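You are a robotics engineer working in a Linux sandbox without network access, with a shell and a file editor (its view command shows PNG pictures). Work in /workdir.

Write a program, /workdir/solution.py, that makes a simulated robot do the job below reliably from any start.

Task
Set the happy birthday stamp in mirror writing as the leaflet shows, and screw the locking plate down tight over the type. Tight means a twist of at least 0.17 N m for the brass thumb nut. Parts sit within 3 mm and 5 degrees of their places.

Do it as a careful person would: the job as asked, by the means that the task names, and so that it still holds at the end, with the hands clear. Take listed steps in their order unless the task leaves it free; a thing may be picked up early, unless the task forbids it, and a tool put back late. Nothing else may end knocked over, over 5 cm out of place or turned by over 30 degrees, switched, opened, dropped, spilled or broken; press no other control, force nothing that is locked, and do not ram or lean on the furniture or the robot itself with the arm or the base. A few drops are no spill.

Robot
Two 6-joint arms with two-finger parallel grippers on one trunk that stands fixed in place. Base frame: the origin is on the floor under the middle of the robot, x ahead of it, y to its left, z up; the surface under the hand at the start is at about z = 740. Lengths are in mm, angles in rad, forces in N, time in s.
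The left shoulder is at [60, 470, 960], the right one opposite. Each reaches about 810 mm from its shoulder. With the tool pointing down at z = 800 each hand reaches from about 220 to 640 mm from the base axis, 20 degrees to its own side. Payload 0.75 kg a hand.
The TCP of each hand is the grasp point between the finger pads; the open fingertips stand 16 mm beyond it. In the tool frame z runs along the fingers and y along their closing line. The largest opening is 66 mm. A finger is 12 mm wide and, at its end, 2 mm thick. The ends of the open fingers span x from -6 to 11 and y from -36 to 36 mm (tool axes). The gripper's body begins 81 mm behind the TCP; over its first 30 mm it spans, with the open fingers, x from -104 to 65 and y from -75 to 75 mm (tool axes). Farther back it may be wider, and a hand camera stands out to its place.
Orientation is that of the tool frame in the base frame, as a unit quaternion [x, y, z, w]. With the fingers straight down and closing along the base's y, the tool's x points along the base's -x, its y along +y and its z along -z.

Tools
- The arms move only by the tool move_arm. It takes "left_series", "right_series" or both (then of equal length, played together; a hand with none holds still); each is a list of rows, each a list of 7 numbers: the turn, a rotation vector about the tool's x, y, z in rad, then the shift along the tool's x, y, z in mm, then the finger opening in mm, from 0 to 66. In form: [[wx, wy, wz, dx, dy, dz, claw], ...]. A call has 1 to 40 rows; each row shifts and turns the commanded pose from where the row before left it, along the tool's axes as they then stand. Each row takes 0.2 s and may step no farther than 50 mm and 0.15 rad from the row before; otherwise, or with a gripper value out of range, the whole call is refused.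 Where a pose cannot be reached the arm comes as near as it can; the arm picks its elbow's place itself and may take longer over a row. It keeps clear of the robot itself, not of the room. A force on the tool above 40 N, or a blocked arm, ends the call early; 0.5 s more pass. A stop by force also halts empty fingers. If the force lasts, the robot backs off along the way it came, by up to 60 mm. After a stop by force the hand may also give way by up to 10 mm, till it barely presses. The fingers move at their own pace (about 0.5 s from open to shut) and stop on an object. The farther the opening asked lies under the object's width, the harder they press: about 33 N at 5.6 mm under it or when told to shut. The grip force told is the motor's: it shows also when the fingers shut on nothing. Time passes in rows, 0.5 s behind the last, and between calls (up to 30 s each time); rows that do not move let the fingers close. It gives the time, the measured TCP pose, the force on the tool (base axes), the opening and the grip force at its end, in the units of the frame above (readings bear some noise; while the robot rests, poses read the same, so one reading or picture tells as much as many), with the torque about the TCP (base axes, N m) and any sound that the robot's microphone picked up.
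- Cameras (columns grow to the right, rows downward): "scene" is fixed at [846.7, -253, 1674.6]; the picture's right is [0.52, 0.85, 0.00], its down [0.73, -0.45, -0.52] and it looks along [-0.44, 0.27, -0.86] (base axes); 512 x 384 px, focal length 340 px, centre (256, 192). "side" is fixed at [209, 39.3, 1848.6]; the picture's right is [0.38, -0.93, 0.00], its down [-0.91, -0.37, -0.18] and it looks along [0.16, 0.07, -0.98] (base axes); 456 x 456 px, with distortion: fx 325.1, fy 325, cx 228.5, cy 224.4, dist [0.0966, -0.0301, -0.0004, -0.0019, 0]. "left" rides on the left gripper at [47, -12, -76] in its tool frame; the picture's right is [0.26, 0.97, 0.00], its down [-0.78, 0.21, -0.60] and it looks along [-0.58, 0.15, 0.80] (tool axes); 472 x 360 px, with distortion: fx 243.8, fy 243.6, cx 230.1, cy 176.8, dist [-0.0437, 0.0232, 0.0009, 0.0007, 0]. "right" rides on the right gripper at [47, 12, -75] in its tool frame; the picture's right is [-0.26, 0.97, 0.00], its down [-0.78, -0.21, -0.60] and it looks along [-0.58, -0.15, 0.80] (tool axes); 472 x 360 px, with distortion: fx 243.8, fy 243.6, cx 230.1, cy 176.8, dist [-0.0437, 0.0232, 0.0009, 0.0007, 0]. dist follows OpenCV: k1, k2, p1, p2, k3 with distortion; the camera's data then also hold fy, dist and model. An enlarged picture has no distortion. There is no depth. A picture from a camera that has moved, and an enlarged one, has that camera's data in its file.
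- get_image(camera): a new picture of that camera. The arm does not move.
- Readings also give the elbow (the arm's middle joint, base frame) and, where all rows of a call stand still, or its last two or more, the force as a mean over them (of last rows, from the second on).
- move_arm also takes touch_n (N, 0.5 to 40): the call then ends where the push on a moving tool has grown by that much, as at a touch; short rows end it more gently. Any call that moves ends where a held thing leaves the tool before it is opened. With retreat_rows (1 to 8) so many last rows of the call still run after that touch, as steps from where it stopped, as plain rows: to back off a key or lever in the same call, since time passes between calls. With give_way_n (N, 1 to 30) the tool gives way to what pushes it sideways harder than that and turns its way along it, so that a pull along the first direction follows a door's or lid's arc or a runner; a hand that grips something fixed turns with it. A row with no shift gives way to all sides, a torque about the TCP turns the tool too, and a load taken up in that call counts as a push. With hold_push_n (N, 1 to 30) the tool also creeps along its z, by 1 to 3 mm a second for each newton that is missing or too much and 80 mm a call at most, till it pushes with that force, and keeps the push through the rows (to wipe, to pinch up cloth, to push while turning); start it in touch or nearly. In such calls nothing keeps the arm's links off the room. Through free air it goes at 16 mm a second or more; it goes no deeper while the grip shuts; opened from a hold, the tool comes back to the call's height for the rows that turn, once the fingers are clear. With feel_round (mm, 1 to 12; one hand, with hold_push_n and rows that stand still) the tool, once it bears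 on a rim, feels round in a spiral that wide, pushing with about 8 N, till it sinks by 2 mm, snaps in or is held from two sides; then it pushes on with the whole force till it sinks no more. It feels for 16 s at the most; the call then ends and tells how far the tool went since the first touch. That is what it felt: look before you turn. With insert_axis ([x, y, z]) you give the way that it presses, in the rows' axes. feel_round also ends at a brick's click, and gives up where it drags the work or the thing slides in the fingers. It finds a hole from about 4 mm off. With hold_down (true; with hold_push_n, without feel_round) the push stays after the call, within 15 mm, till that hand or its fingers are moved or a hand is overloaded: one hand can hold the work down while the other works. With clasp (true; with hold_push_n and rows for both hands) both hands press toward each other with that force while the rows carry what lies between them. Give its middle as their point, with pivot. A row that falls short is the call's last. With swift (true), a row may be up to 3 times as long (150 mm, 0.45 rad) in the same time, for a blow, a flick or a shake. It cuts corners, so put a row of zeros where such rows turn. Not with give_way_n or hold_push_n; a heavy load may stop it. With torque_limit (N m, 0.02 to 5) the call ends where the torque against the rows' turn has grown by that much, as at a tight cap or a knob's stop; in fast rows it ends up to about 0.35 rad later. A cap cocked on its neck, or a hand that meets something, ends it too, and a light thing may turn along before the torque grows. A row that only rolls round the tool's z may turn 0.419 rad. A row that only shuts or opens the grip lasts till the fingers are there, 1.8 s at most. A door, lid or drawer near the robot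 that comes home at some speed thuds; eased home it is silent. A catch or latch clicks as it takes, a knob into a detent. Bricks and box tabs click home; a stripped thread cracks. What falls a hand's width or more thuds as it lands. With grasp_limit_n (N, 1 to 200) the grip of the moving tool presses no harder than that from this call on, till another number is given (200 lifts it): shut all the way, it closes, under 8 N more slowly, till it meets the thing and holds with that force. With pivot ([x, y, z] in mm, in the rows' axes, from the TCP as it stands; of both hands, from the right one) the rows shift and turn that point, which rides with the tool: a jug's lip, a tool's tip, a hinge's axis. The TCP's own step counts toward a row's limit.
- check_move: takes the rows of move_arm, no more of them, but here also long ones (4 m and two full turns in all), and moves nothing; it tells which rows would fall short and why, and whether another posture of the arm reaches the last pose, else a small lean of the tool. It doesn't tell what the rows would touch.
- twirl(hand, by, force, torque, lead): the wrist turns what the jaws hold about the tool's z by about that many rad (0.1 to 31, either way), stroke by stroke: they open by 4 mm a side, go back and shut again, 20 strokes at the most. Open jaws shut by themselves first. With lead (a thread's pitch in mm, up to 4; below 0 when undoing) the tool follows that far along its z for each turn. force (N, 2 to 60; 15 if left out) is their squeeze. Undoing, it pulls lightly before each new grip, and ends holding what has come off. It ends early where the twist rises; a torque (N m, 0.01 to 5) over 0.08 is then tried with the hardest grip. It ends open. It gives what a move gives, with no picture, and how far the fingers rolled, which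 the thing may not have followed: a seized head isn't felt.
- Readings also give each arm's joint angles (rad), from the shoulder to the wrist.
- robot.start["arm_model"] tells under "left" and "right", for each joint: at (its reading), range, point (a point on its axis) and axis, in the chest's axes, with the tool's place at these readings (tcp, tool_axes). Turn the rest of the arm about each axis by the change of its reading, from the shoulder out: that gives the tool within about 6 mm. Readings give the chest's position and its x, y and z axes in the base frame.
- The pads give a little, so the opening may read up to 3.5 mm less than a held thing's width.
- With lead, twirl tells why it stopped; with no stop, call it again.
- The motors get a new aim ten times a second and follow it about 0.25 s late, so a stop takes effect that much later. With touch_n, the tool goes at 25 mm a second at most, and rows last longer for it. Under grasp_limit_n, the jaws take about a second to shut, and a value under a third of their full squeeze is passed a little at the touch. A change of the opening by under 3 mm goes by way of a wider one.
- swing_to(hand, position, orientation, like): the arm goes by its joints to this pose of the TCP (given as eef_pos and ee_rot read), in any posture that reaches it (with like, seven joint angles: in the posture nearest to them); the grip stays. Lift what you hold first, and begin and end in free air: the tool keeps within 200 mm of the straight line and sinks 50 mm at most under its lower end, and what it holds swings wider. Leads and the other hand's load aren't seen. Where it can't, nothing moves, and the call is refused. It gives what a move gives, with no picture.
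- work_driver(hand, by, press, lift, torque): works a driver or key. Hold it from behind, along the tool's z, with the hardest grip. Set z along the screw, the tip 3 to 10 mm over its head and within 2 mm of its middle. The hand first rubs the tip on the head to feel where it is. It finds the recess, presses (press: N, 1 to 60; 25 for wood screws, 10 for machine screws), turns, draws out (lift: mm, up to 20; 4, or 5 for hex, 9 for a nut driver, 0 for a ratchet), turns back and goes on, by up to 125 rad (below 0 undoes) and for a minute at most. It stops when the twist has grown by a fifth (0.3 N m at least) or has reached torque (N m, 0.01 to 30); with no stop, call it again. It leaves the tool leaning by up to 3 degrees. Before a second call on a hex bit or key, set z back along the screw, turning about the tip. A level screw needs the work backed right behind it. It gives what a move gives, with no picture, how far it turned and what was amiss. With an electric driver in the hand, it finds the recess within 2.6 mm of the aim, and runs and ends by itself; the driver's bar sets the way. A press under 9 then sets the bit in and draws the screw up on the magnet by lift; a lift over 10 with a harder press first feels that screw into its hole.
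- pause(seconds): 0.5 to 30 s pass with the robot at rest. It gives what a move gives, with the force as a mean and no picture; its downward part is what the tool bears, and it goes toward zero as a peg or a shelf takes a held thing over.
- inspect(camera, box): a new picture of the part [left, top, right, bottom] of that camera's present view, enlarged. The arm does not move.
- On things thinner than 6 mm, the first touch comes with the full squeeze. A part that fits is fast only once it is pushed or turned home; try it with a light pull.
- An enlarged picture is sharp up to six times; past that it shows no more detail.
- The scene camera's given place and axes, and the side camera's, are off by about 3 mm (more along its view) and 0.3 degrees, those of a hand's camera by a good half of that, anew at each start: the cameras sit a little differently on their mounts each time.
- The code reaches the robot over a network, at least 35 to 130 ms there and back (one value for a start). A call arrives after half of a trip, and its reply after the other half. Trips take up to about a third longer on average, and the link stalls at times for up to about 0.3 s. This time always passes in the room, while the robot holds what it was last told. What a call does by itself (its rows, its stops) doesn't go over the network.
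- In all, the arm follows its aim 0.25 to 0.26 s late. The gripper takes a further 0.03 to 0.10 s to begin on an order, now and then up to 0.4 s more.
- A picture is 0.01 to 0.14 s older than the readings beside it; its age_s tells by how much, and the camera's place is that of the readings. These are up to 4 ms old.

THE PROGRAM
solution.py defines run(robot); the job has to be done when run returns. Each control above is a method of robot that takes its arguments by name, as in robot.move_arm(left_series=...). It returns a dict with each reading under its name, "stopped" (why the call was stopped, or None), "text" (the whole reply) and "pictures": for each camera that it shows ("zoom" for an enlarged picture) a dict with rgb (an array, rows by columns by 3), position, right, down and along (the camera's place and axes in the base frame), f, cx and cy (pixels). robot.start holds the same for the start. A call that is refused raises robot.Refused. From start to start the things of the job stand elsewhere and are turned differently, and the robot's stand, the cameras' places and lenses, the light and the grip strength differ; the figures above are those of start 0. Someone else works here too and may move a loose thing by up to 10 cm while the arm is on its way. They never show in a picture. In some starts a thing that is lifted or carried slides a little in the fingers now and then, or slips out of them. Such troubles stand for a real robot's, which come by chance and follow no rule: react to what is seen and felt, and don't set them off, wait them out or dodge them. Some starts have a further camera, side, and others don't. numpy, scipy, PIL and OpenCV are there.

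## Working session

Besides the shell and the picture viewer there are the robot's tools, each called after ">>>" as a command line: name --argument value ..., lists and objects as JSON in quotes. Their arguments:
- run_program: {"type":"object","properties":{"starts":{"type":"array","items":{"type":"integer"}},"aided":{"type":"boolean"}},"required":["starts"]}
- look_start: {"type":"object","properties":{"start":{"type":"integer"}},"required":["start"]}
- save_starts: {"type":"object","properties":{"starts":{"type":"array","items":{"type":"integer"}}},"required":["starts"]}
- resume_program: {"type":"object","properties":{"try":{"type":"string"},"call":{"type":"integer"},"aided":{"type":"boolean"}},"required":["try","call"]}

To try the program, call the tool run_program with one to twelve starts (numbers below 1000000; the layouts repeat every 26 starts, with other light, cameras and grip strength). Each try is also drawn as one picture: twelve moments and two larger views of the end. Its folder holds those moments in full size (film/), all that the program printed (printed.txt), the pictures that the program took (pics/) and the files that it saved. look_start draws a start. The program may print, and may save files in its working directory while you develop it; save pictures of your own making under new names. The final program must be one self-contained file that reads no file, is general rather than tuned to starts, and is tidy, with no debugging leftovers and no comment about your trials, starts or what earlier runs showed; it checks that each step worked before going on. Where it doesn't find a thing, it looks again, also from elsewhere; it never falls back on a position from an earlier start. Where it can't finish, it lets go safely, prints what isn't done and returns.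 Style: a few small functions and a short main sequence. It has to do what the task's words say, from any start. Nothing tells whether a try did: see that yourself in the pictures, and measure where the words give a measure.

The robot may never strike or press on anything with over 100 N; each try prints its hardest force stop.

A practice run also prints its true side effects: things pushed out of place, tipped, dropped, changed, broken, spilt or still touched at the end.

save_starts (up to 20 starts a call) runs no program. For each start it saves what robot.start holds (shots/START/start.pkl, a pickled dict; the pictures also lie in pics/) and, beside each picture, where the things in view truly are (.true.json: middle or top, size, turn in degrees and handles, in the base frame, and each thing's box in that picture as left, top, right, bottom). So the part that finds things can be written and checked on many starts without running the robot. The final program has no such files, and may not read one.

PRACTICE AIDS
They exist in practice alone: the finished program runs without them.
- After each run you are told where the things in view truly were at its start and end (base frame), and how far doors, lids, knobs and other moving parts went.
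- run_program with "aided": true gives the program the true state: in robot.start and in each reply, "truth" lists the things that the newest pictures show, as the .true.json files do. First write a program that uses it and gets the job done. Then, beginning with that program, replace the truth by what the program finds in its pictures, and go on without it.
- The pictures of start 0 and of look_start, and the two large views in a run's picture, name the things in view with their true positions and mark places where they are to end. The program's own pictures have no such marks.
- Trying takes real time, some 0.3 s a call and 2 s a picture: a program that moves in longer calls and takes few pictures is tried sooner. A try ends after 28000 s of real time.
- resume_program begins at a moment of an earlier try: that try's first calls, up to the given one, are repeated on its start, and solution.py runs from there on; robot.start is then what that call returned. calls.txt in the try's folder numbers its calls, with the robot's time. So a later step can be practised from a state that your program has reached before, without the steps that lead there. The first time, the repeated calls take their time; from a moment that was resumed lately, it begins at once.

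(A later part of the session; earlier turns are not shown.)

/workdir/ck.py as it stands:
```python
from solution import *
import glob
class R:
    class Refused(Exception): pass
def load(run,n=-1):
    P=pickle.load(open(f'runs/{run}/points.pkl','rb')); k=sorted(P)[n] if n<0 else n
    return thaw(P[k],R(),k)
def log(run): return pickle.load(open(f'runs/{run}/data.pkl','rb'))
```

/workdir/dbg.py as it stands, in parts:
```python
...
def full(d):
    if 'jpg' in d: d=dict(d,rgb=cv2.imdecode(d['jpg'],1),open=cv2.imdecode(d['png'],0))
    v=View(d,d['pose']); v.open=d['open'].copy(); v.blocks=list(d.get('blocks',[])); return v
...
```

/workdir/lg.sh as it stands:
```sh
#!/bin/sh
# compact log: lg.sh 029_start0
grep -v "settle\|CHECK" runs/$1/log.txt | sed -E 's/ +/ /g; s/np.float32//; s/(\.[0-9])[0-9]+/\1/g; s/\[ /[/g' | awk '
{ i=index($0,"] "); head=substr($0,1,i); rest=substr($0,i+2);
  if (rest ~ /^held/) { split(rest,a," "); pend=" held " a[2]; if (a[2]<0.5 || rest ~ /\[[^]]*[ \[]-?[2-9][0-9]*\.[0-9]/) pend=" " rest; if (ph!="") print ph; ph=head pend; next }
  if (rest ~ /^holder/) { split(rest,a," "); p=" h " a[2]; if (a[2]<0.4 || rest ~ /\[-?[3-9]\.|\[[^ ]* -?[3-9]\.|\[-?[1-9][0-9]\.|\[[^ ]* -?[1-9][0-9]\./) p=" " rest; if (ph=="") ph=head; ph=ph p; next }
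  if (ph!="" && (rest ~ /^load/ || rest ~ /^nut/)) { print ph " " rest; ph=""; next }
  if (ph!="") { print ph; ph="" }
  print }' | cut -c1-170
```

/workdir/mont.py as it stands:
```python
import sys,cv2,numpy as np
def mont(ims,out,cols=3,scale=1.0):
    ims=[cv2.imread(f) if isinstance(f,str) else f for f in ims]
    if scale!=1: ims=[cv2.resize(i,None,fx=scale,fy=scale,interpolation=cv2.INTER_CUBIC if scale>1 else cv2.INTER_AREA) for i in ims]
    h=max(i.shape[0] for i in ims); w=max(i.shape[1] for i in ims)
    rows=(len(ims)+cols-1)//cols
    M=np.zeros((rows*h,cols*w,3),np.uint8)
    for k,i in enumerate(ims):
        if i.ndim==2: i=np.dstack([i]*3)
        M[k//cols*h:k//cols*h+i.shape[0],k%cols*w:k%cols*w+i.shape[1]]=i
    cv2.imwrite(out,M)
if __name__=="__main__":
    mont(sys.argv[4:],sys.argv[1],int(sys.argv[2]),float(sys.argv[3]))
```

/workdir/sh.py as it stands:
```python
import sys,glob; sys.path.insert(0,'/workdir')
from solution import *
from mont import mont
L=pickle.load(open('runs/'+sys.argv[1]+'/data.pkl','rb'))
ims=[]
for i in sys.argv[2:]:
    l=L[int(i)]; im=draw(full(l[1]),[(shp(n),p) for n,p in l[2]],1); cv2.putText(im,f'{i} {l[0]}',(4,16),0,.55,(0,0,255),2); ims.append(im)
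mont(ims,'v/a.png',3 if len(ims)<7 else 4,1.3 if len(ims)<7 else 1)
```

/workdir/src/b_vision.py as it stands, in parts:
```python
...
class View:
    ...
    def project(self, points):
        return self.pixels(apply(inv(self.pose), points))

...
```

```bash
cd /workdir; ./lg.sh 030_start0 | tail -75
```

```text
[61 t321 c142] SET H 0.6 [-1.1 -0.3 0.9 -0.8 1.0 0.5] 0.9 H
[61 t321 c142] plan flower [403. 161. 763.] left 9.4 False tilt 0.3 219
[62 t330 c145] hover 0.5 [0.5 -0.9 1.8 -0.0 -0.4 -1.1]
[62 t336 c150] held 0.6
[63 t336 c150] rest 0 0.0
[63 t339 c152] held 0.6
[63 t339 c152] rest 0 0.0
[63 t342 c153] put [-1.2 -0.2 -0.6 0.1 0.1 -0.4]
[64 t346 c157] hover 0.6 [-1.5 -0.8 0.0 0.3 -0.6 -0.6]
[64 t346 c157] plan flower [313. -0. 765.] right 1.4 True tilt 0.7 221
[65 t355 c160] hover 0.5 [0.1 0.6 0.6 -0.8 0.5 0.1]
[65 t361 c165] held 0.6
[66 t365 c167] held 0.6 h 0.6 load [4.8 -3.1 41.0 -0.8 -0.7 0.3]
[67 t368 c169] held 0.6 h 0.6 load [1.5 -0.7 9.2 -0.2 -0.0 -0.1]
[68 t372 c171] held 0.5 h 0.6 load [0.2 0.2 -0.1 -0.1 0.1 -0.6]
[69 t375 c174] h 0.6
[70 t375 c174] SET flower 0.4 [-0.3 0.4 1.1 0.1 -0.2 0.3 ] 0.8 flower
[70 t375 c174] plan leaf [348. 85. 765.] right 3.4 True tilt 20.1 202
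[71 t381 c176] hover 0.5 [0.3 0.3 0.3 0.4 -2.2 0.1]
[71 t388 c181] held 0.6
[72 t391 c183] held 0.7 holder 0.7 [3.4 -0.6 -0.3 0.0 -0.4 -0.3 ] load [-1.5 -0.3 40.4 0.2 0.7 -0.1]
[73 t393 c185] held 0.6 h 0.6 load [-1.9 0.6 7.4 0.2 0.2 0.1]
[74 t398 c187] held 0.5 holder 0.6 [4.1 -0.6 -0.5 -0.1 -0.3 -0.2 ] load [1.8 -0.4 0.3 -0. -0.0 0.2]
[75 t401 c190] h 0.6
[76 t401 c190] SET leaf 0.6 [0.4 -0.2 0.3 0.0 0.2 -0.0] 0.7 leaf
[76 t401 c190] plan P [289. -75. 765.] right 2.4 True tilt 0.5 220
[77 t405 c192] hover 0.6 [-1.4 -0.7 -0.1 -0.2 -0.7 -0.4]
[77 t410 c196] held 0.6
[78 t415 c198] held 0.6 holder 0.6 [-3.4 1.7 -0.1 -0.1 -0.0 -0.0] load [1.2 -2.5 42.1 -0.3 0.8 -0.1]
[79 t417 c200] held 0.5 h 0.6 load [-0.6 1.2 9.5 -0.2 0.1 -0.4]
[80 t422 c202] held 0.5 h 0.6 load [-0.1 0.3 -1.1 -0.2 -0.0 -0.2]
[81 t425 c205] h 0.6
[82 t425 c205] SET P 0.5 [-0.9 0.5 1.6 0.0 -0.1 0.6] 0.9 P
[82 t425 c205] plan Y [324. -293. 766.] right 5.4 True tilt 10.2 335
[83 t432 c207] hover 0.5 [1.8 -1.6 0.4 -0.4 0.2 -0.2]
[83 t440 c213] held 0.7
[84 t442 c214] stopped stopped in row 8 (right hand): the held thing left the tool; the commanded pose is now the measured one
[84 t443 c216] GONE 0.2
[84 t443 c216] look round visit
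[85 t447 c218] look round comb
[87 t477 c224] plan Y [283. -337. 761.] right 9.9 False tilt 0.2 342
[88 t494 c226] hover 0.5 [0.8 -1.5 6.5 0.2 0.1 -0.2 ]
[88 t500 c231] held 0.5
[89 t500 c231] rest 0 0.0
[89 t505 c233] held 0.6
[89 t505 c233] rest 0 0.0
[89 t508 c234] put [-0.3 -0.3 0.2 0.1 -0.1 0.1]
[90 t512 c238] hover 0.5 [0.6 -0.6 1.7 -0.0 0.6 -0.2]
[90 t512 c238] plan Y [316. -0. 767.] left 1.8 True tilt 9.3 211
[91 t524 c241] hover 0.4 [-0.4 0.5 -2.1 0.6 -1.5 1.5]
[91 t531 c247] held 0.6
[92 t535 c249] held 0.6 h 0.7 load [-3.6 2.5 45.8 0.1 1.1 0.2]
[93 t538 c251] held 0.5 h 0.6 load [-2.5 1.7 9.3 0.3 0.0 0. ]
[94 t542 c253] held 0.6 h 0.6 load [0.9 0.7 -0.2 -0.2 -1.1 -0.0]
[95 t546 c256] h 0.6
[96 t546 c256] SET Y 0.5 [-0.4 0.6 1.0 0.3 0.5 0.5] 0.8 Y
[96 t546 c256] plan flower [422. 323. 762.] left 1.4 True tilt 9.7 210
[97 t552 c258] hover 0.6 [0.2 0.0 2.0 0.3 -0.5 0.2]
[97 t557 c262] held 0.5
[98 t563 c264] held 0.6 h 0.6 load [-0.6 0.6 43.8 -0.0 0.9 -0.0]
[99 t565 c266] held 0.5 h 0.6 load [-0.1 0.1 9.2 0.0 -0.1 -0.1]
[100 t570 c268] held 0.6 h 0.6 load [0.9 0.5 -0.2 0.0 -0.6 0.3]
[101 t573 c271] h 0.6
[102 t573 c271] SET flower 0.5 [-0.5 0.5 0.5 0.4 0.5 1.0] 0.8 flower
[102 t573 c271] plan None [391. 25. 777.] right 32.2 False tilt 48.2 79
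[103 t585 c274] hover 0.3 [-8.1 2.7 -5.3 -0.6 -0.6 1.1]
[104 t585 c274] plan None [396. -54. 781.] right 38.1 False tilt 49.1 79
[105 t589 c276] hover 0.3 [5.1 2.9 -2.7 0.1 -1.2 0.5]
[106 t589 c276] plan None [396. -84. 779.] right 32.4 False tilt 49.6 79
[107 t594 c278] hover 0.2 [0.2 -3. -1.2 -0.4 -0.4 2.3]
[108 t594 c278] look round visit
[109 t603 c280] look round comb
[110 t634 c285] resync [-1.5 -13.6 27.8 -1.9 -12.6 -0.7]
[111 t635 c287] plan None [394. 27. 779.] right inf False tilt 49.9 0
[111 t635 c287] GAVEUP the type is out of reach
```

```bash
cd /workdir; python sh.py 030_start0 83 84 85 86 108 109; python - <<'E'
from ck import *
L=log('030_start0')
for i in (83,84,85,86): print(i,L[i][0],L[i][1]['pose'][:3,3], full(L[i][1]).project(np.array([320,-243,756.])))
E
```

```text
83 lifted [ 313.53 -354.04  885.08] [251.22 187.99]
84 observe [ 422.62 -132.98 1048.72] [-32.79 -92.69]
85 comb [386.21  70.71 993.32] [-449.39  -81.69]
86 comb [409.71 -88.05 995.61] [-198.39 -104.01]
```

View /workdir/v/a.png

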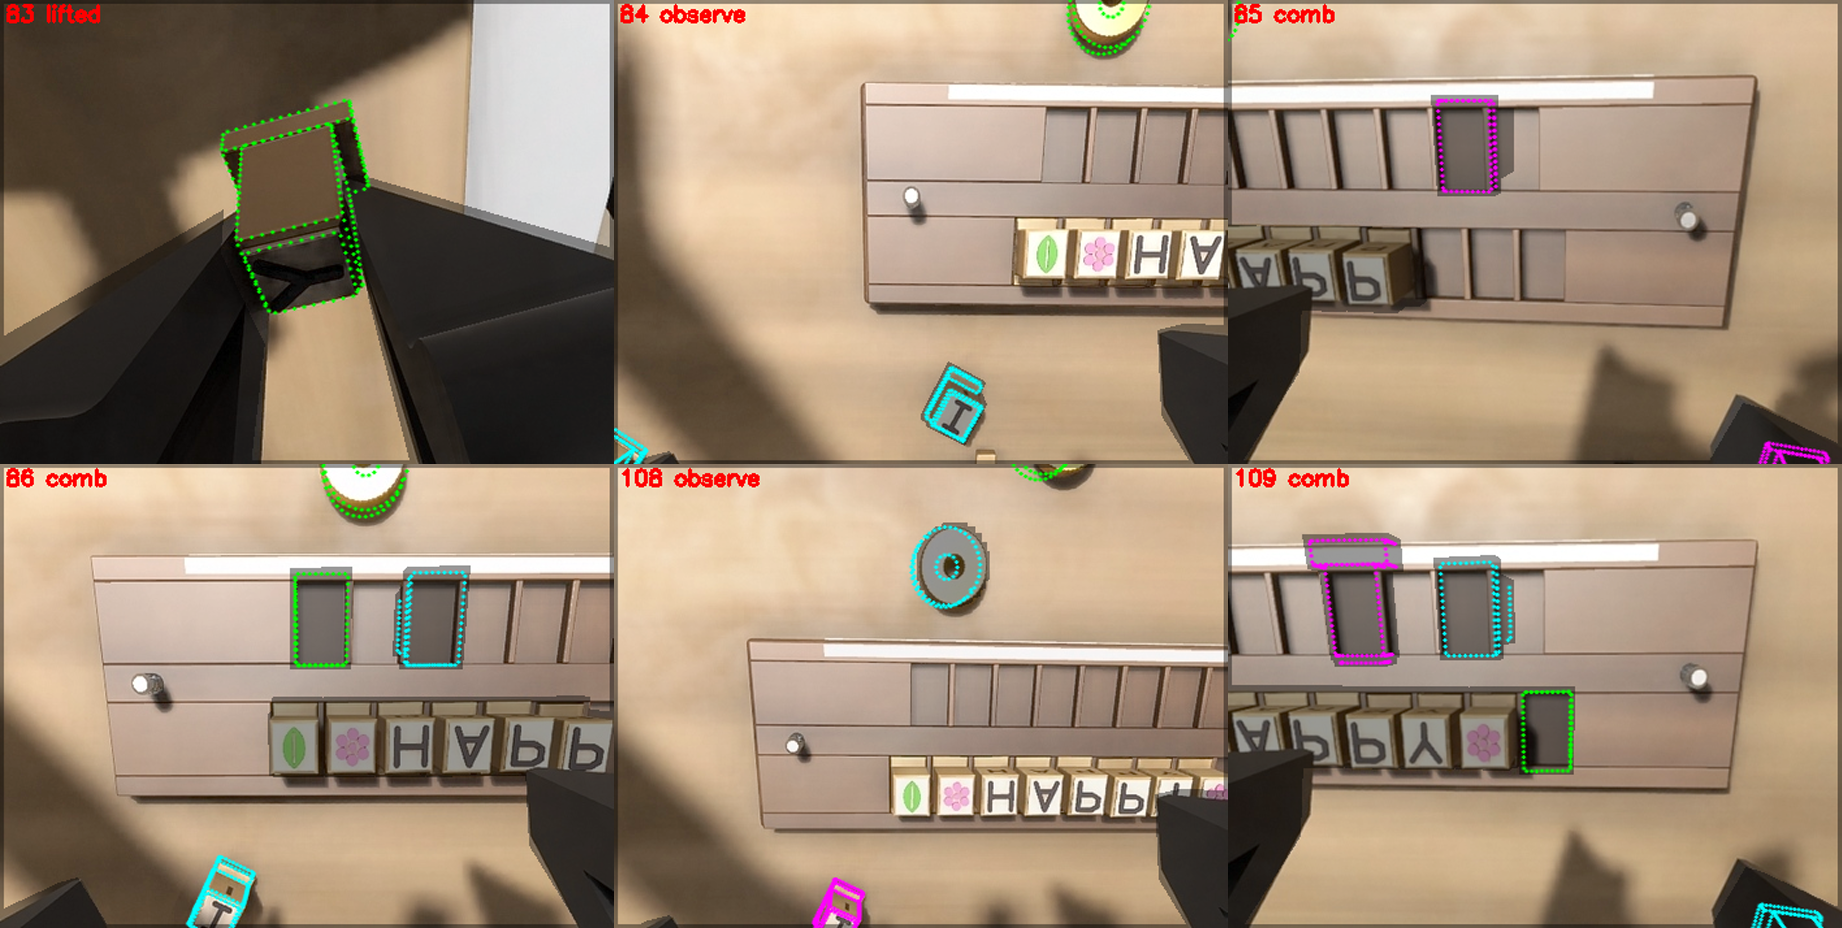

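```bash
cd /workdir; ./lg.sh 030_start1 | sed -n '/plan plate/,$p' | head -120
```

```text
[167 t871 c469] plan plate [644. 33. 759.] left 33.2 False tilt 32.1 327
[168 t882 c472] hover 0.8 [5.5 -0.0 -1.4 -1.8 0.6 -0.0]
[168 t889 c477] put [-1.8 4.2 -1.8 0.3 -0.3 -0.7 ]
[169 t894 c481] hover 0.8 [-2.4 3.4 0.0 -1.8 0.8 -0.8]
[169 t894 c481] plan plate [624. 44. 759.] left 11.0 True tilt 40.8 166
[170 t901 c483] hover 0.8 [0.9 1.1 -0.6 1.6 -1.4 0.2]
[170 t910 c490] held 0.7
[171 t912 c492] held 0.7 h 0.6 load [0.2 -0.0 37.3 0.8 -0.5 0.0]
[172 t914 c494] held 0.7 h 0.6 load [-1.3 2.2 27.0 0.7 -0.1 -0.2]
[173 t919 c496] held 0.7 h 0.6 load [0.2 -2.3 25.4 -0.6 -0.2 0.2]
[174 t923 c498] held 0.7 h 0.5 load [-1.6 -2.2 24.7 -1. -0.2 0.3]
[175 t928 c500] held 0.7 h 0.5 load [-2.3 -2.7 25.2 -1.4 -0.3 -0.1]
[176 t932 c502] held 0.7 h 0.5 load [-2.5 -1.8 25.4 -1.3 -0.3 0.1]
[177 t937 c504] held 0.0 [0.0 -0.0 -0.0 -0.0 0.2 -0.0] 53.7 holder 0.3 [-0.3 -0.2 0.2 -0.0 -0.0 -0.1] load [-0.8 3.1 1.6 -0.1 -1.8 0.0]
[178 t941 c507] holder 0.4 [1.5 -3.0 0.7 -0.2 -0. 1.0]
[179 t941 c507] SET plate 0.2 [1.5 -1.3 3.6 0.7 0.0 -0.1] 0 None
[179 t945 c509] h 0.4
[180 t945 c509] SET plate 0.4 [0.2 -0.1 0.0 -0.7 -0.7 -0.5] 0 None
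[180 t945 c509] plan nut [461. -280. 742.] right 124.6 True tilt 0.7 11
[181 t955 c512] hover 0.7 [0.7 -6.4 9.6 0.8 1.1 -0.0]
[181 t955 c512] plan nut [462. -286. 752.] right 1.0 True tilt 0.9 66
[182 t959 c514] hover 0.6 [1.1 1.0 -1.3 0.2 0.8 -0.0]
[182 t964 c518] held 0.6 [1.1 -0.5 2.1 -0.0 1.3 -0. ] 23.6
[183 t968 c520] held 0.6 holder 0.1 [0.9 1.3 -0.2 0.0 0.1 -0.5] load [0.0 -0.0 23.8 -0.2 0.1 0.0]
[185 t978 c523] locate holder 0.5 [493.9 43.5 750.8 1.1 -1.2 -97.1]
[185 t1002 c526] held 0.6 holder 0.1 [1.8 -1.1 -0.4 0.1 0.0 0.7] load [0.8 -0.9 24.4 -0.4 -0.4 -0.0]
[187 t1011 c529] locate holder 0.4 [494.2 44.7 749.3 0.0 -0.3 -97.2]
[187 t1034 c532] held 0.6 holder 0.1 [5.8 1.4 -0.2 0. -0.0 -1.9] load [1.1 0.9 25.2 -0.1 0.0 0.0]
[189 t1044 c535] locate holder 0.4 [492.7 45.5 749.5 0.3 -0.4 -97.3]
[189 t1065 c536] rest 0 2.5
[189 t1074 c538] resync [4.1 12.6 -28.6 2.3 14.9 -1.6]
[189 t1075 c540] held 0.5
[189 t1075 c540] rest 0 2.6
[189 t1077 c541] put [0.2 0.7 -0.6 -0.0 -0.1 0.0]
[190 t1081 c545] hover 0.6 [-0.1 0.8 -2.7 1.0 1.7 -0. ]
[190 t1081 c545] plan nut [412. 5. 751.] right 4.4 True tilt 2.0 44
[191 t1084 c547] hover 0.6 [0.2 -0.7 0.3 0.9 -0.2 -0.1]
[191 t1089 c551] held 0.5
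[192 t1092 c553] held 0.6 holder 0.1 [5.4 1.2 -0.1 -0.0 0.0 -1.6] load [1.7 -1.2 21.1 -0.2 0.1 -0.0]
[193 t1102 c555] resync [-2.0 21.2 -41.7 5.4 26.4 1.1 ]
[194 t1103 c557] locate holder 0.5 [493.8 44.5 750.4 1.2 -1.0 -97.1]
[194 t1132 c559] resync [-1.2 -11.5 26.3 0.5 -9.5 -2.6]
[194 t1132 c561] held 0.6 holder 0.1 [3.6 2.8 0.2 -0.0 -0.0 -1.9] load [1.1 -1.2 24.5 -0.0 0.0 -0.0]
[195 t1142 c563] resync [-0.5 -14.1 30.1 -2.0 -11.6 0.9]
[196 t1143 c565] locate holder 0.5 [494.9 44.3 750.7 1.3 -1.1 -97.0]
[196 t1170 c568] held 0.6 holder 0.1 [3.7 -0.9 -0.7 -0.0 -0. -2.0] load [1.5 0.7 25.1 0.2 -0.0 0.0]
[198 t1179 c571] locate holder 0.4 [493.9 44.5 749.7 0.1 0.0 -97.1]
[198 t1200 c572] rest 0 3.6
[198 t1209 c575] held 0.5
[198 t1209 c575] rest 0 4.1
[198 t1211 c576] put [-1.2 0.0 -0.8 -0.0 0.2 -0.0]
[199 t1215 c580] hover 0.6 [-0.8 0.2 -2.7 1.8 1.7 0. ]
[199 t1215 c580] plan nut [411. 4. 751.] right 4.7 True tilt 2.5 33
[200 t1218 c582] hover 0.6 [-0.2 0.1 -0.1 0.4 -0.0 -0.0]
[200 t1224 c587] held 0.6 [-0.3 -0.2 2.1 -2.7 -2.3 -0.0] 23.8
[201 t1228 c589] held 0.6 holder 0.3 [3.2 -1.7 0.1 -0.0 -0.1 -0.4] load [1.4 -2.4 19.1 -0.7 -0.2 0.2]
[203 t1238 c592] locate holder 0.4 [493.8 45.5 749.5 0.2 -0.1 -97.1]
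[203 t1265 c595] held 0.7 holder 0.3 [4.6 -2.0 0.6 -0.0 -0.3 -0.6] load [0.8 -1.0 24.2 -0.1 -0.1 -0.0]
[204 t1275 c597] resync [-2. -21.3 41.2 -1.2 -19.1 -2.9]
[205 t1276 c599] locate holder 0.5 [494.4 44.4 750.8 1.2 -1.2 -97.1]
[205 t1300 c602] held 0.7 holder 0.3 [2.4 -1.6 1.6 0.1 -0.2 0.0] load [0.6 -1.7 24.7 -0.3 -0.1 0.1]
[207 t1310 c605] locate holder 0.5 [494.8 44.9 750.3 1.4 -1.3 -97.1 ]
[207 t1328 c606] rest 2 5.2
[207 t1337 c609] held 0.5
[207 t1337 c609] rest 2 5.2
[207 t1339 c610] put [-1.8 0.9 -1.4 0.0 0.3 0.0]
[208 t1343 c614] hover 0.6 [-1.2 0.2 -1.9 2.0 -0.3 -0. ]
[208 t1343 c614] plan nut [411. 3. 752.] right 3.4 True tilt 2.1 253
[209 t1347 c616] hover 0.6 [-2.7 0.6 -0.5 -0.3 0.7 0.1]
[209 t1352 c620] held 0.5 [-0.3 0.2 2.3 -0.5 0.0 0. ] 23.4
[210 t1360 c622] held 0.6 h 0.5 load [0.0 -2.7 16.2 0.6 -1.2 0.1]
[211 t1363 c624] held 0.6 h 0.5 load [-2.3 -0.9 5.7 0.1 0.1 0.3]
[212 t1367 c626] held 0.6 h 0.5 load [-3.6 0.8 -0.3 1.1 0.2 0.4]
[213 t1371 c629] held 0.7 h 0.5 load [-0.8 0.1 7.1 0.5 0.3 0.1]
[214 t1373 c631] held 0.7 h 0.4 load [0.2 -1.1 3.2 -0.1 -0.1 0.2]
[215 t1377 c633] held 0.7 h 0.4 load [-1.1 -1.9 2.4 0.7 0.5 -0.7]
[216 t1380 c636] held 0.6 h 0.4 load [-0.5 -2.4 2.1 -0.1 -0.0 0.2]
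[217 t1385 c638] held 0.7 holder 0.4 [-2.3 3.6 0.5 -0.0 -0.4 1.0] load [-0.7 -2.4 1.2 1.1 0.3 -0.6]
[218 t1388 c641] held 0.7 h 0.4 load [0.5 -1.2 1.1 -0.1 -0.1 0.1]
[219 t1393 c643] held 0.6 holder 0.3 [-1.1 3.4 0.2 -0.1 -0.1 1.2] load [1.7 -2.0 -0.6 0.7 0.3 -1.1]
[220 t1396 c646] held 0.6 holder 0.4 [-4.0 0.8 -0.3 -0.2 0.1 -0.4] load [3.5 0.6 4.8 0.0 0.2 0.5]
[221 t1401 c648] held 0.7 holder 0.3 [0.6 1.9 0.3 -0.0 -0.1 0.3] load [1.3 1.0 -2.5 0.3 1.3 -0.1]
[222 t1404 c651] held 0.6 h 0.4 load [2.3 -1.2 5.5 0.5 0.4 -0.9]
[223 t1407 c652] rest 0 5.6
[223 t1408 c653] resync [2.5 -13. 45.9 2.5 -16.3 0.3 ]
[223 t1409 c655] held 0.6
[223 t1409 c655] rest 1 5.9
[223 t1411 c656] put [0.4 -0.6 -1.8 -0.0 0.0 -0.2]
[224 t1415 c660] hover 0.6 [0.6 0.7 -2.8 0.8 -0.8 0. ]
[224 t1415 c660] plan nut [413. 3. 751.] right 6.9 True tilt 9.1 67
[225 t1424 c662] hover 0.6 [2.4 0.4 -1.2 -0.3 2.2 0.1]
[225 t1432 c668] held 0.6
[226 t1443 c671] held 0.7 holder 0.3 [-0.1 -0.8 -2.2 -0.0 -0.2 0.2] load [1.5 1.2 19.9 0.0 -0.7 0.0]
[228 t1456 c674] locate holder 0.4 [507.5 52.8 751.4 0.4 0.0 -92.8 ]
[229 t1477 c676] locate holder 0.4 [503.5 53.7 750.0 0.8 -0.5 -92.1]
[229 t1509 c679] held 0.7 holder 0.3 [4.2 2.8 -1.2 -0.3 -0.2 -2.3] load [0.5 0.1 24.2 0.1 0.0 -0.1]
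[231 t1522 c682] locate holder 0.4 [507.1 53.1 750.1 0.2 0.0 -93.1]
[231 t1550 c685] held 0.7 holder 0.3 [2.4 1.6 -0.8 -0.3 -0.3 -0.3] load [-0.7 -2.7 24.6 0.2 -0.0 0.2]
[232 t1554 c687] held 0.7 holder 0.3 [-0.1 -0.4 -0.2 -0.3 -0.0 0.0] load [-0.2 -0.8 5.4 0.0 0.0 0.2]
[233 t1556 c688] rest 0 0.5
[233 t1558 c690] held 0.5
[233 t1558 c690] rest 0 0.5
[233 t1560 c691] put [0.1 -1.8 -1.4 -0.0 0.2 0.2]
[234 t1564 c695] hover 0.6 [-0.1 -0.7 -4.0 0.5 0.4 0. ]
[234 t1564 c695] GAVEUP the nut would not go into its place
```

```bash
cd /workdir; python sh.py 030_start1 175 176 179 182 183 212
```

```text
(no output)
```

View /workdir/v/a.png

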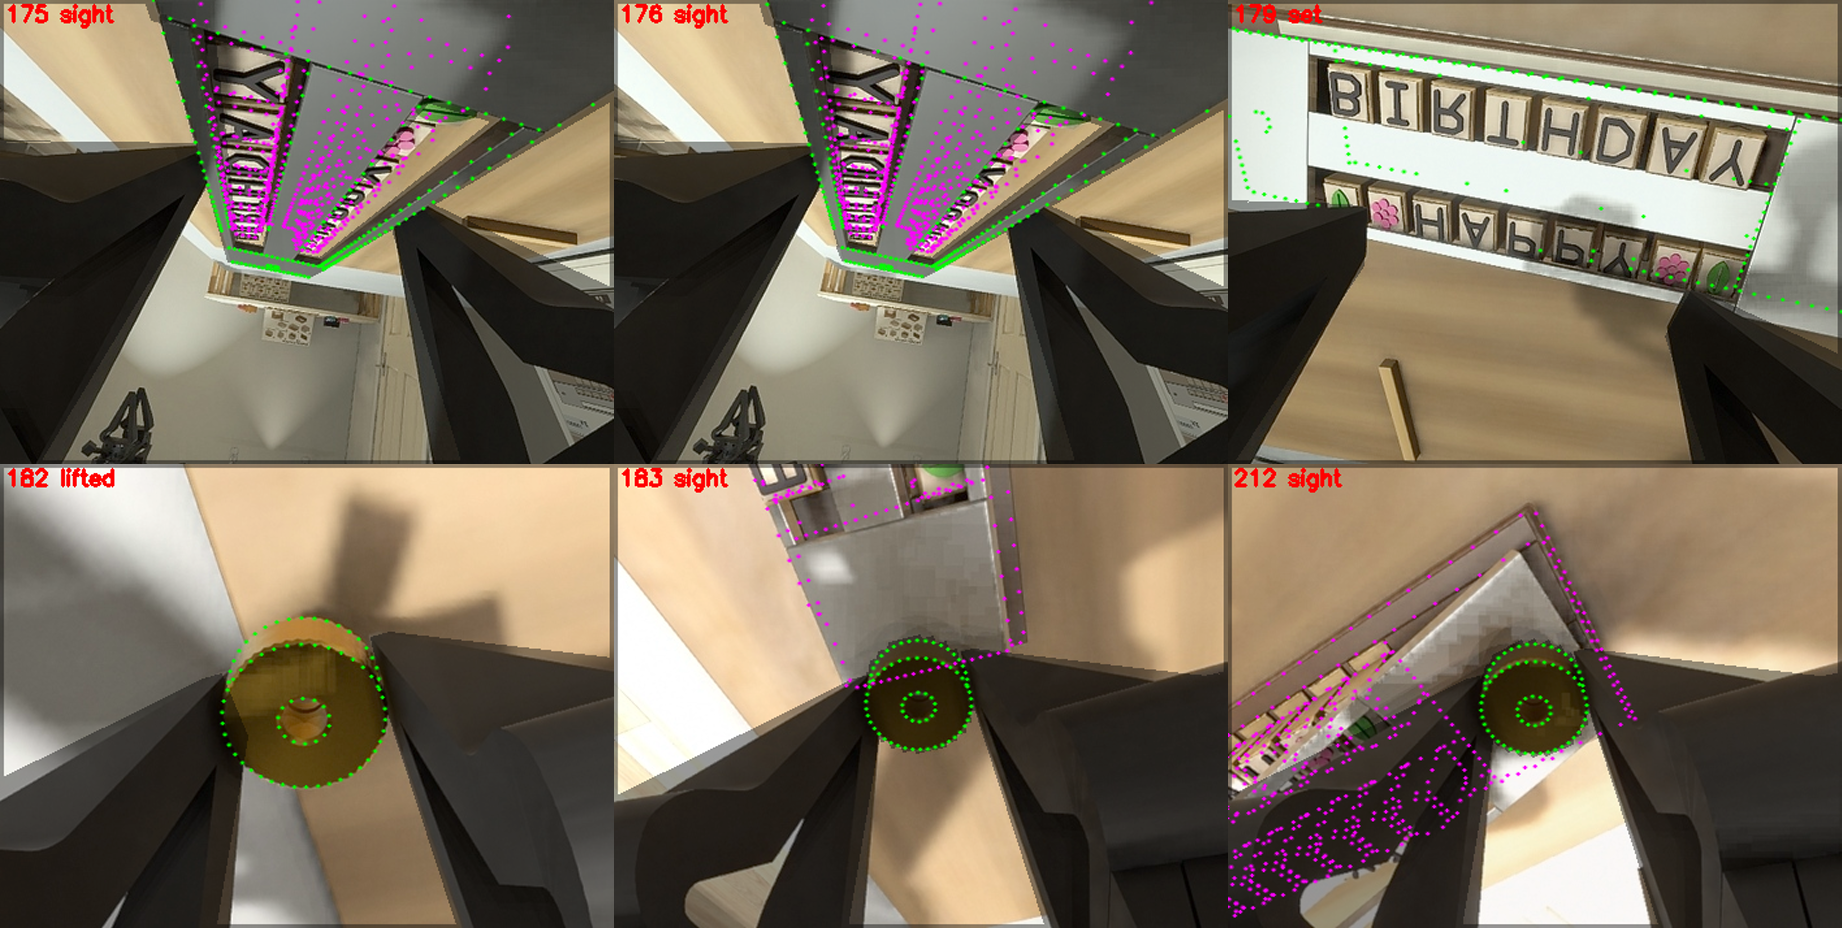

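```bash
cd /workdir; for s in 12; do echo == $s; ./lg.sh 030_start$s | sed -n '/plan plate/,$p' | head -70; done
```

```text
== 12
[197 t1069 c501] plan plate [594. -17. 759.] right 26.0 False tilt 23.2 358
[198 t1078 c503] hover 0.8 [-1.7 -1.4 3.0 -0.8 -0.1 -1.0]
[198 t1086 c509] put [2.9 -1.0 1.3 -0.2 -0.2 -0.0]
[199 t1091 c513] hover 0.8 [1.4 -0.1 2.8 -0.9 -0.5 0.4]
[199 t1091 c513] plan plate [595. -31. 762.] right 7.9 True tilt 35.5 268
[200 t1093 c515] hover 0.8 [1.4 -0. 1.9 0.3 -0.1 0.0]
[200 t1100 c522] held 0.6
[201 t1104 c524] held 0.7 h 0.4 load [1.2 1.0 31.7 0.4 0.3 -0.1]
[202 t1107 c526] held 0.7 h 0.4 load [0.2 -1.6 28.3 -0.0 0.3 -0.0]
[203 t1111 c528] held 0.7 h 0.4 load [0.9 -4.3 26.7 -0.7 1.0 -0.0]
[204 t1113 c530] held 0.7 h 0.4 load [1.5 -1.7 26.6 -0.2 0.9 0.2]
[205 t1118 c532] held 0.8 h 0.4 load [1.5 -3.4 26.1 -0.0 0.8 -0.2]
[206 t1122 c534] held 0.8 h 0.4 load [1.3 -4.7 25.7 -0.4 0.8 -0.1]
[207 t1124 c536] held 0.8 h 0.4 load [1.7 -3.6 26.1 -0.1 0.3 -0.0]
[208 t1126 c538] held 0.8 h 0.4 load [1.0 -2.4 26.5 0.1 0.2 0.0]
[209 t1131 c540] held 0.7 h 0.4 load [1.1 -3.4 26. -0.3 0.5 -0.5]
[210 t1135 c542] held 0.8 h 0.4 load [1.7 -4.6 25.9 -0.5 0.8 -0.0]
[211 t1137 c544] held 0.8 h 0.4 load [1.6 -2.4 26.1 -0.1 0.3 0.0]
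[212 t1141 c546] held 0.8 h 0.4 load [0.6 -4.5 25.3 -0.6 0.3 -0.2]
[213 t1143 c548] held 0.8 h 0.4 load [0.6 -2.8 25.7 -0.2 0.2 -0.0]
[214 t1148 c550] held 0.7 h 0.4 load [-0.6 -4.0 24.3 -0.4 0.3 -0.1]
[215 t1150 c552] held 0.8 h 0.4 load [-0.0 -2.1 24.9 -0.1 0.2 0.4]
[216 t1154 c554] resync [22.6 -69.2 126. 1.8 46.9 -145.9]
[216 t1154 c556] held 0.4 [-0. -0.2 0.1 0.1 0.1 -0.0] 57.9
[216 t1156 c557] put [-9.5 70.2 24.8 0.5 4.5 17.6]
[217 t1160 c561] hover 0.1 [0.7 9.0 -0.9 -0.2 -0.0 -0.4]
[217 t1164 c562] resync [19.0 -40.7 62.9 17.9 23.0 -154.1]
[218 t1165 c564] locate plate 0.5 [526.0 -29.6 755.8 0.0 0.5 109.7]
[218 t1165 c564] plan plate [526. -29. 759.] left 8.7 True tilt 32.4 116
[219 t1179 c567] hover 0.8 [0.5 2.6 1.4 3.0 0.9 -0.5]
[219 t1187 c573] held 0.7
[220 t1198 c576] held 0.7 h 0.5 load [1.3 -1.8 38.6 -0.3 -0.8 -0.3]
[221 t1201 c578] held 0.7 h 0.5 load [-1.0 -1.3 28.1 0.2 0.0 0.0]
[222 t1206 c580] held 0.7 [-0.8 0.0 2.1 -0.3 7.9 -0.3] 58.4 h 0.5 load [-0.6 0.6 16.7 0.0 8.0 -0.0]
[223 t1210 c582] held 0.7 h 0.5 load [-0.6 0.9 15.9 -0.0 8.0 -0.4]
[224 t1215 c584] held 0.5 h 0.5 load [-1.3 0.9 14.4 -0.1 8.5 -0.5]
[225 t1220 c586] held 0.6 [1.5 -0.0 6.0 -0.2 -0.5 0.1 ] 58.8 h 0.5 load [0.2 0.3 15.0 0.1 8.7 -0.6 ]
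[226 t1224 c588] held 0.3 [-0.0 0.1 -0.0 -0.0 0.0 -0.3] 56.8 h 0.5 load [-1. 0.9 5.7 0.5 9.2 0.0]
[227 t1229 c590] held 0.4 [0. 0.3 0.1 0.0 0.0 -0.2] 56.6 h 0.5 load [-1.3 1.8 5.0 0.3 9.4 -0.3]
[228 t1234 c592] held 0.4 [0. 0.1 0.1 0.0 0.0 -0.3] 56.2 h 0.5 load [-1.6 2.5 4.7 0.0 9.8 -1.1]
[229 t1238 c594] held 0.4 [0. 0.1 0.1 0.0 0.1 -0.1] 56.5 h 0.5 load [-2. 1.7 4.0 -0.0 10.1 -0.7]
[230 t1242 c596] held 0.4 [-0.0 0.0 0.0 0.0 0.2 -0.1] 56.1 h 0.6 load [-2.2 1.7 4.6 0.0 10.4 -0.7]
[231 t1247 c598] held 0.5 h 0.6 load [-2.3 1.8 4.5 -0.0 10.4 -0.5]
[232 t1251 c600] held 0.5 h 0.6 load [-2.2 1.0 4.1 -0.1 10.2 0.0]
[233 t1256 c602] held 0.4 [0. 0. 0.0 0.0 0.0 0.0] 55.9 h 0.6 load [-2.2 1. 4.8 0.2 10.3 0.1]
[234 t1259 c603] stopped stopped in row 12 (left hand): the force on the tool passed its limit at 42 N (the readings are from after the stop); the commanded pose is now t
[234 t1260 c605] held 0.4 [0. 0.0 0.0 0.0 0.0 0.0] 55.9 h 0.6 load [-2.2 1.0 4.4 0.0 10.0 -0.0]
[235 t1273 c608] resync [2.5 19.9 -28. -0.8 21.9 8.4]
[235 t1274 c610] held 0.2 [0. 0.1 0.0 0.1 0.4 0.0] 55.9
[235 t1276 c611] put [37.3 50.5 29.3 1.0 -0.7 0.2 ]
[236 t1280 c615] hover 0.4 [-1.3 -0.6 -4.6 -1.0 0.3 -1.2]
[236 t1280 c615] plan plate [595. -18. 754.] right 78.7 False tilt 23.4 358
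[237 t1290 c618] hover 0.3 [-11.6 -7.1 -0.9 -1.2 -0.9 0.3 ]
[238 t1294 c620] locate plate 0.4 [544.9 26.0 753.6 -0.5 -1.1 -90.1]
[238 t1294 c620] plan plate [543. 25. 761.] left 4.9 True tilt 29.5 254
[239 t1306 c623] hover 0.8 [1.7 -2.8 0.9 -1.5 -0.8 -0.1]
[239 t1316 c631] held 0.7
[240 t1326 c634] held 0.7 h 0.5 load [-0.9 -1.1 37.3 0.1 0.8 -0.2]
[241 t1329 c636] held 0.7 h 0.5 load [0.0 -0.6 28.9 0.1 0.0 0.0]
[242 t1334 c638] held 0.7 [0.3 0.0 2.2 -0.0 -8.7 -0.1] 58.3 h 0.6 load [0.6 -0.4 16.8 0.2 -8.6 -0.0]
[243 t1338 c640] held 0.7 h 0.6 load [0.4 -0.6 16.1 0.2 -8.5 -0.1]
[244 t1343 c642] held 0.7 h 0.6 load [0.6 -0.5 16.8 0.3 -8.5 -0.1]
[245 t1347 c644] held 0.7 h 0.6 load [0.8 -0.7 16.3 0.4 -8.4 -0.0]
[246 t1352 c646] held 0.7 h 0.6 load [0.5 -1.0 16.0 0.7 -8.2 -0.2]
[247 t1356 c648] held 0.7 h 0.6 load [0.8 -0.8 16.5 0.7 -8.3 -0.1]
[248 t1361 c650] held 0.7 h 0.6 load [0.6 -0.8 16.3 0.8 -8.2 -0.1 ]
[249 t1365 c652] held 0.7 h 0.5 load [0.5 -1.4 15.9 0.9 -8.3 -0.4]
[250 t1370 c654] held 0.6 [-9.7 0.0 7.1 0.0 0.3 -0.1] 58.5 h 0.5 load [-8.6 -0.2 14.1 1.3 -8.1 -0.7 ]
[251 t1375 c656] held 0.4 [-0.0 -0.0 -0.0 0.0 0.5 -0.2] 55.8 holder 0.5 [5.0 0.0 0.1 0.1 0.0 0.1] load [-7.1 -1.3 6.3 1.0 -10.6 -0.3]
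[252 t1379 c658] held 0.4 [-0. -0.2 -0.0 0.0 -0.0 -0.1 ] 55.8 holder 0.6 [7.3 -1.9 0.0 -0.1 -0.1 1.0] load [-6.6 -1.3 5.6 0.4 -13.2 -0.7]
```

```bash
cd /workdir; for s in 7; do echo == $s; ./lg.sh 030_start$s | sed -n '/plan plate/,$p' | head -110; done
```

```text
== 7
[156 t805 c431] plan plate [588. -14. 759.] right 23.4 False tilt 23.2 358
[157 t815 c434] hover 0.8 [-1.2 0.3 -0.3 -1.3 -0.4 0.3]
[157 t824 c440] put [-0.3 4.1 -4.7 0.1 0.3 0.3]
[158 t829 c444] hover 0.8 [0.4 2.0 0.9 -1.2 -0.5 -0.7]
[158 t829 c444] plan plate [569. -28. 760.] right 5.4 True tilt 25.6 254
[159 t831 c446] hover 0.8 [0.2 -1.4 0.7 0.9 -0.0 -0.4]
[159 t839 c452] held 0.6
[160 t841 c454] held 0.6 holder 0.5 [3.5 -1.6 0.2 -0.2 -0.0 -0.3] load [1.2 0.7 35.1 0.2 0.7 0.7]
[161 t844 c456] held 0.7 h 0.6 load [-0.5 2.7 25.4 0.1 0.1 0.5]
[162 t849 c458] held 0.6 h 0.6 load [1.0 0.3 14.2 -0.5 0.5 -0.1]
[163 t854 c460] held 0.6 holder 0.6 [3.6 -2.2 -0.5 0.1 -0.2 0.1] load [0.8 -0.3 -1.3 -0.3 1.3 -0.1]
[164 t858 c463] h 0.6
[165 t858 c463] SET plate 0.7 [1.5 0.1 -0.0 -0.2 0.2 0.2] 0 None
[165 t858 c463] plan nut [590. -169. 747.] right 7.6 True tilt 9.6 232
[165 t861 c464] resync [-6.9 -16.4 27.8 1.3 -17.5 -8.8]
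[166 t862 c466] hover 0.6 [-2.2 -4.1 5.0 0.8 -0.7 0.0]
[166 t868 c471] held 0.6
[167 t878 c473] held 0.7 h 0.5 load [0.8 1.4 24.3 0.1 -0.4 -0.4]
[168 t880 c475] held 0.7 h 0.4 load [0.7 -0.8 4.6 0.1 -0.0 -0.1]
[169 t885 c477] held 0.6 holder 0.3 [6.6 1.2 0.2 0. -0.0 -1.1] load [3.5 -1.1 -8.9 -0.1 -0.8 -0.2]
[170 t887 c478] rest 127 7.8
[170 t889 c480] held 0.6 [0.6 0.3 0.1 7.6 -7.9 -0.0] 23.3
[170 t889 c480] rest 1 4.0
[170 t891 c481] put [0.4 -0.1 -0.7 -0.0 -0.0 0.2]
[171 t897 c485] hover 0.6 [1.3 0.7 -1.0 0.2 -1.6 0. ]
[171 t897 c485] plan nut [356. -226. 753.] right 0.3 True tilt 1.6 209
[172 t900 c487] hover 0.7 [-0.6 -0.4 -1.6 -0.3 -0.4 -0.0]
[172 t906 c492] held 0.6 [-0.0 0.2 3.1 -0.0 -0.3 -0. ] 23.6
[173 t908 c494] held 0.7 holder 0.5 [15.0 -2.2 0.0 0.5 0.4 -0.5] load [2.2 -0.9 23.5 0.0 -0.5 -0.0]
[175 t913 c496] locate holder 0.6 [375. -55.7 749.1 -0.0 0.0 -100.8]
[175 t932 c498] held 0.7 holder 0.6 [3.8 -0.9 -0.5 0.4 -0.1 -0.2] load [-1.3 1.3 23.3 -0.2 -0.7 -0.0]
[176 t935 c500] held 0.7 h 0.6 load [1.5 0.4 4.5 -0.1 -0.2 -0.0]
[177 t940 c502] held 0.4 [-0. 0.1 0.0 -0.0 0.1 0. ] 23.7 h 0.6 load [-1.5 -0.2 -6.2 -0.3 0.0 0.2 ]
[178 t947 c505] h 0.5 nut 0.6 [111.6 -1.5 31.2 -0.2 -0.2 0.5] [0.5 -1.5 12.3 ]
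[179 t954 c510] h 0.6 nut 0.6 [111.5 -1.3 31.2 -0.1 0.0 -0.1] [0.5 -0.1 16.9]
[180 t959 c512] stroke 2.7 23.7 0.0
[180 t963 c514] h 0.5 nut 0.6 [111.5 -1.7 30.2 0.0 -0.0 0.5] [0.5 -0.5 16.2]
[181 t968 c518] h 0.6 nut 0.6 [111.3 -1.7 30.0 -0.1 -0.1 -0.1] [1.0 0.0 17.3]
[182 t976 c520] stroke 2.7 23.4 0.0
[182 t980 c522] h 0.5 nut 0.6 [111.5 -2.0 28.3 0.6 0.1 0.5] [-1.7 -1.1 16.8]
[183 t988 c524] stroke 2.7 23.9 0.0
[183 t991 c526] h 0.5 nut 0.6 [111.3 -1.5 28.2 -0.0 -0.0 0.9] [-0.1 -0.8 16.5]
[184 t997 c530] h 0.6 nut 0.6 [111.5 -1.2 28.9 -0.2 -0.1 -0.4] [1.0 1.1 17.9]
[185 t1004 c532] stroke 2.7 23.5 0.0
[185 t1008 c534] h 0.6 nut 0.6 [111.3 -1.2 27.9 0.1 0.0 1.8] [-0.1 -1.0 15.5]
[186 t1015 c539] h 0.6 nut 0.7 [111.4 -1.3 27.4 -0.1 -0.2 -0.1] [0.7 0.2 17.1 ]
[187 t1020 c541] stroke 2.7 23.6 0.0
[187 t1024 c543] h 0.6 nut 0.6 [111.2 -1.5 26.4 -0.2 -0.2 -0.0] [-0.3 -0.1 16.5]
[188 t1030 c547] h 0.6 nut 0.6 [111.3 -1.3 26.5 -0.0 -0.0 -0.0] [0.8 -0.6 17.4]
[189 t1036 c549] stroke 2.7 23.2 0.0
[189 t1039 c551] h 0.5 nut 0.6 [111.4 -1.2 25.8 -0.2 -0.1 0.9] [0.4 -1.3 15.7]
[190 t1045 c555] h 0.6 nut 0.6 [111.5 -1.3 25.1 0.0 -0. 0.1 ] [-0.0 -0.6 17.6]
[191 t1055 c557] stroke 2.7 23.4 0.0
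[191 t1060 c559] h 0.6 nut 0.6 [111.7 -1.6 24.5 -0.2 -0.1 -0.2] [0.0 -1.2 16.5]
[192 t1067 c564] h 0.6 nut 0.6 [111.5 -1.5 24.8 -0.1 -0.0 -0.3] [0.6 2.4 17.0]
[193 t1077 c566] stopped stopped in row 21 (right hand): the torque grew by the amount asked; the commanded pose is now the measured one
[193 t1078 c567] stroke 0.0 23.6 -0.0
[193 t1081 c569] h 0.5 nut 0.6 [111.2 -1.8 24.6 -0.0 -0.1 1.2] [-1.4 -0.5 16.4]
[194 t1086 c573] h 0.5 nut 0.6 [111.9 -1.3 24.3 0.0 0.1 -0.0] [1.1 0.1 19.3]
[195 t1090 c575] stopped stopped in row 4 (right hand): the torque grew by the amount asked; the commanded pose is now the measured one
[195 t1090 c576] stroke -2.7 23.8 0.0
[195 t1094 c578] plan nut [565. 159. 745.] left 3.9 True tilt 0.6 44
[196 t1106 c581] hover 0.6 [-2.5 6.0 6. -0.4 1.8 0.0]
[196 t1111 c585] held 0.6 [0.6 0.6 2.9 0.7 0.9 -0.0] 23.8
[197 t1115 c587] held 0.6 h 0.6 load [-0.0 -1.4 22.7 -0.2 -0.4 0.0]
[198 t1118 c589] held 0.7 h 0.5 load [-0.0 0.4 3.2 -0.2 0.1 -0.1]
[199 t1123 c591] held 0.6 h 0.5 load [2.1 -0.3 -8.6 -0.5 0.3 -0.3]
[200 t1130 c594] holder 0.3 [0.1 -0.8 -0.2 -0.0 0.1 -0.7] nut 0.6 [-112.0 -1.1 29.9 1.1 -0.2 0.7] [-0.6 -0.3 12.5]
[201 t1136 c598] holder 0.3 [0.7 -0.2 -0.3 0.0 -0.0 0.1] nut 0.6 [-112.2 -1.0 29.4 0.5 -0.8 -0.1] [-0.7 0.8 20.5]
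[202 t1144 c600] stroke 2.7 23.6 0.0
[202 t1148 c602] holder 0.3 [-0.8 -1.2 -0.0 -0.1 -0.0 -0.1] nut 0.6 [-112.9 -1.7 29.0 -0.2 0.2 0. ] [1.0 -1.7 12.4]
[203 t1155 c607] holder 0.3 [-1.1 0.9 0.4 -0.0 0.1 1.0] nut 0.6 [-112.7 -1.5 29.0 -0.3 0.0 -0. ] [0.3 -1. 17.6]
[204 t1162 c609] stroke 2.7 24.1 0.0
[204 t1166 c611] holder 0.3 [-4.5 -1.6 -0.1 -0.1 0.1 -0.2] nut 0.5 [-116.4 -2.0 28.6 -0.1 0.2 0. ] [0.1 -1.1 15.0]
[205 t1172 c616] holder 0.3 [-4.2 -1.1 -0.0 -0.1 0.1 0.0] nut 0.5 [-111.9 -0.9 28.4 -0.2 0.1 -0.0] [0.9 -0.0 18.4]
[206 t1179 c618] stroke 2.7 23.8 0.0
[206 t1183 c620] holder 0.3 [-0.1 -1.9 0.2 0. -0.0 0.4] nut 0.5 [-112.5 -3.8 26.9 -0.1 0.2 -0. ] [-0.6 -1.4 16.9]
[207 t1189 c622] stroke 2.7 23.9 0.0
[207 t1193 c624] holder 0.3 [-1.1 -3.0 -0.1 -0.0 -0.1 0.2] nut 0.5 [-113.6 -4.3 25.9 -0.2 0.1 0. ] [-0.8 -0.5 16.3]
[208 t1199 c629] holder 0.3 [-1.2 -0.7 0.1 0.0 -0.1 1.3] nut 0.5 [-113.4 -3.8 26.2 -0.3 -0.1 -0. ] [0.7 0.1 17.3]
[209 t1206 c631] stroke 2.7 23.8 0.0
[209 t1210 c633] holder 0.2 [-3.2 -1.5 0.7 -0.0 0.3 1.3] nut 0.5 [-114.8 -5.5 26.5 -0.0 -0.0 0. ] [2.1 -2.1 14.4]
[210 t1217 c638] holder 0.3 [-2.3 -1.9 0.1 -0.1 0.0 1.6 ] nut 0.5 [-111.9 -0.8 25.3 0.0 -0.1 -1.6 ] [-0.7 0.9 19.0]
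[211 t1225 c640] stopped stopped in row 16 (left hand): the torque grew by the amount asked; the commanded pose is now the measured one
[211 t1226 c641] stroke -0.7 23.9 -0.0
[211 t1228 c643] holder 0.3 [-2.5 -5.1 0.4 -0.2 0.3 0.3] nut 0.5 [-114.4 -7.5 25.5 0.0 0.2 0. ] [-1.7 2.7 15.4]
[212 t1234 c647] holder 0.2 [-2.8 -3.4 0.0 0.0 0.1 1.0] nut 0.5 [-114.8 -7.1 25.4 -0.1 -0.2 -0. ] [0.8 -0.2 18.3]
[213 t1237 c649] stopped stopped in row 4 (left hand): the torque grew by the amount asked; the commanded pose is now the measured one
[213 t1238 c650] stroke -2.6 23.4 0.0
[213 t1245 c654] holder 0.3 [-1.3 -6.3 -0.2 0.0 0.1 1.4]
[213 t1250 c657] stud right 23.2 2.6 66
[213 t1252 c659] holder 0.3 [0.3 0.9 0.0 -0.0 -0.2 -0.3] holder 0.2 [-0.0 0.5 0.1 -0.0 -0.0 -0.9] holder 0.3 [0.2 0.5 0.4 -0.0 -0.1 -0.3]
[213 t1258 c663] GAVEUP a stud could not be gripped
```

```bash
cd /workdir; python sh.py 030_start7 168 172 199 204 210 192; cp v/a.png v/b.png; python sh.py 030_start12 204 214 221 224 241 247
```

```text
(no output)
```

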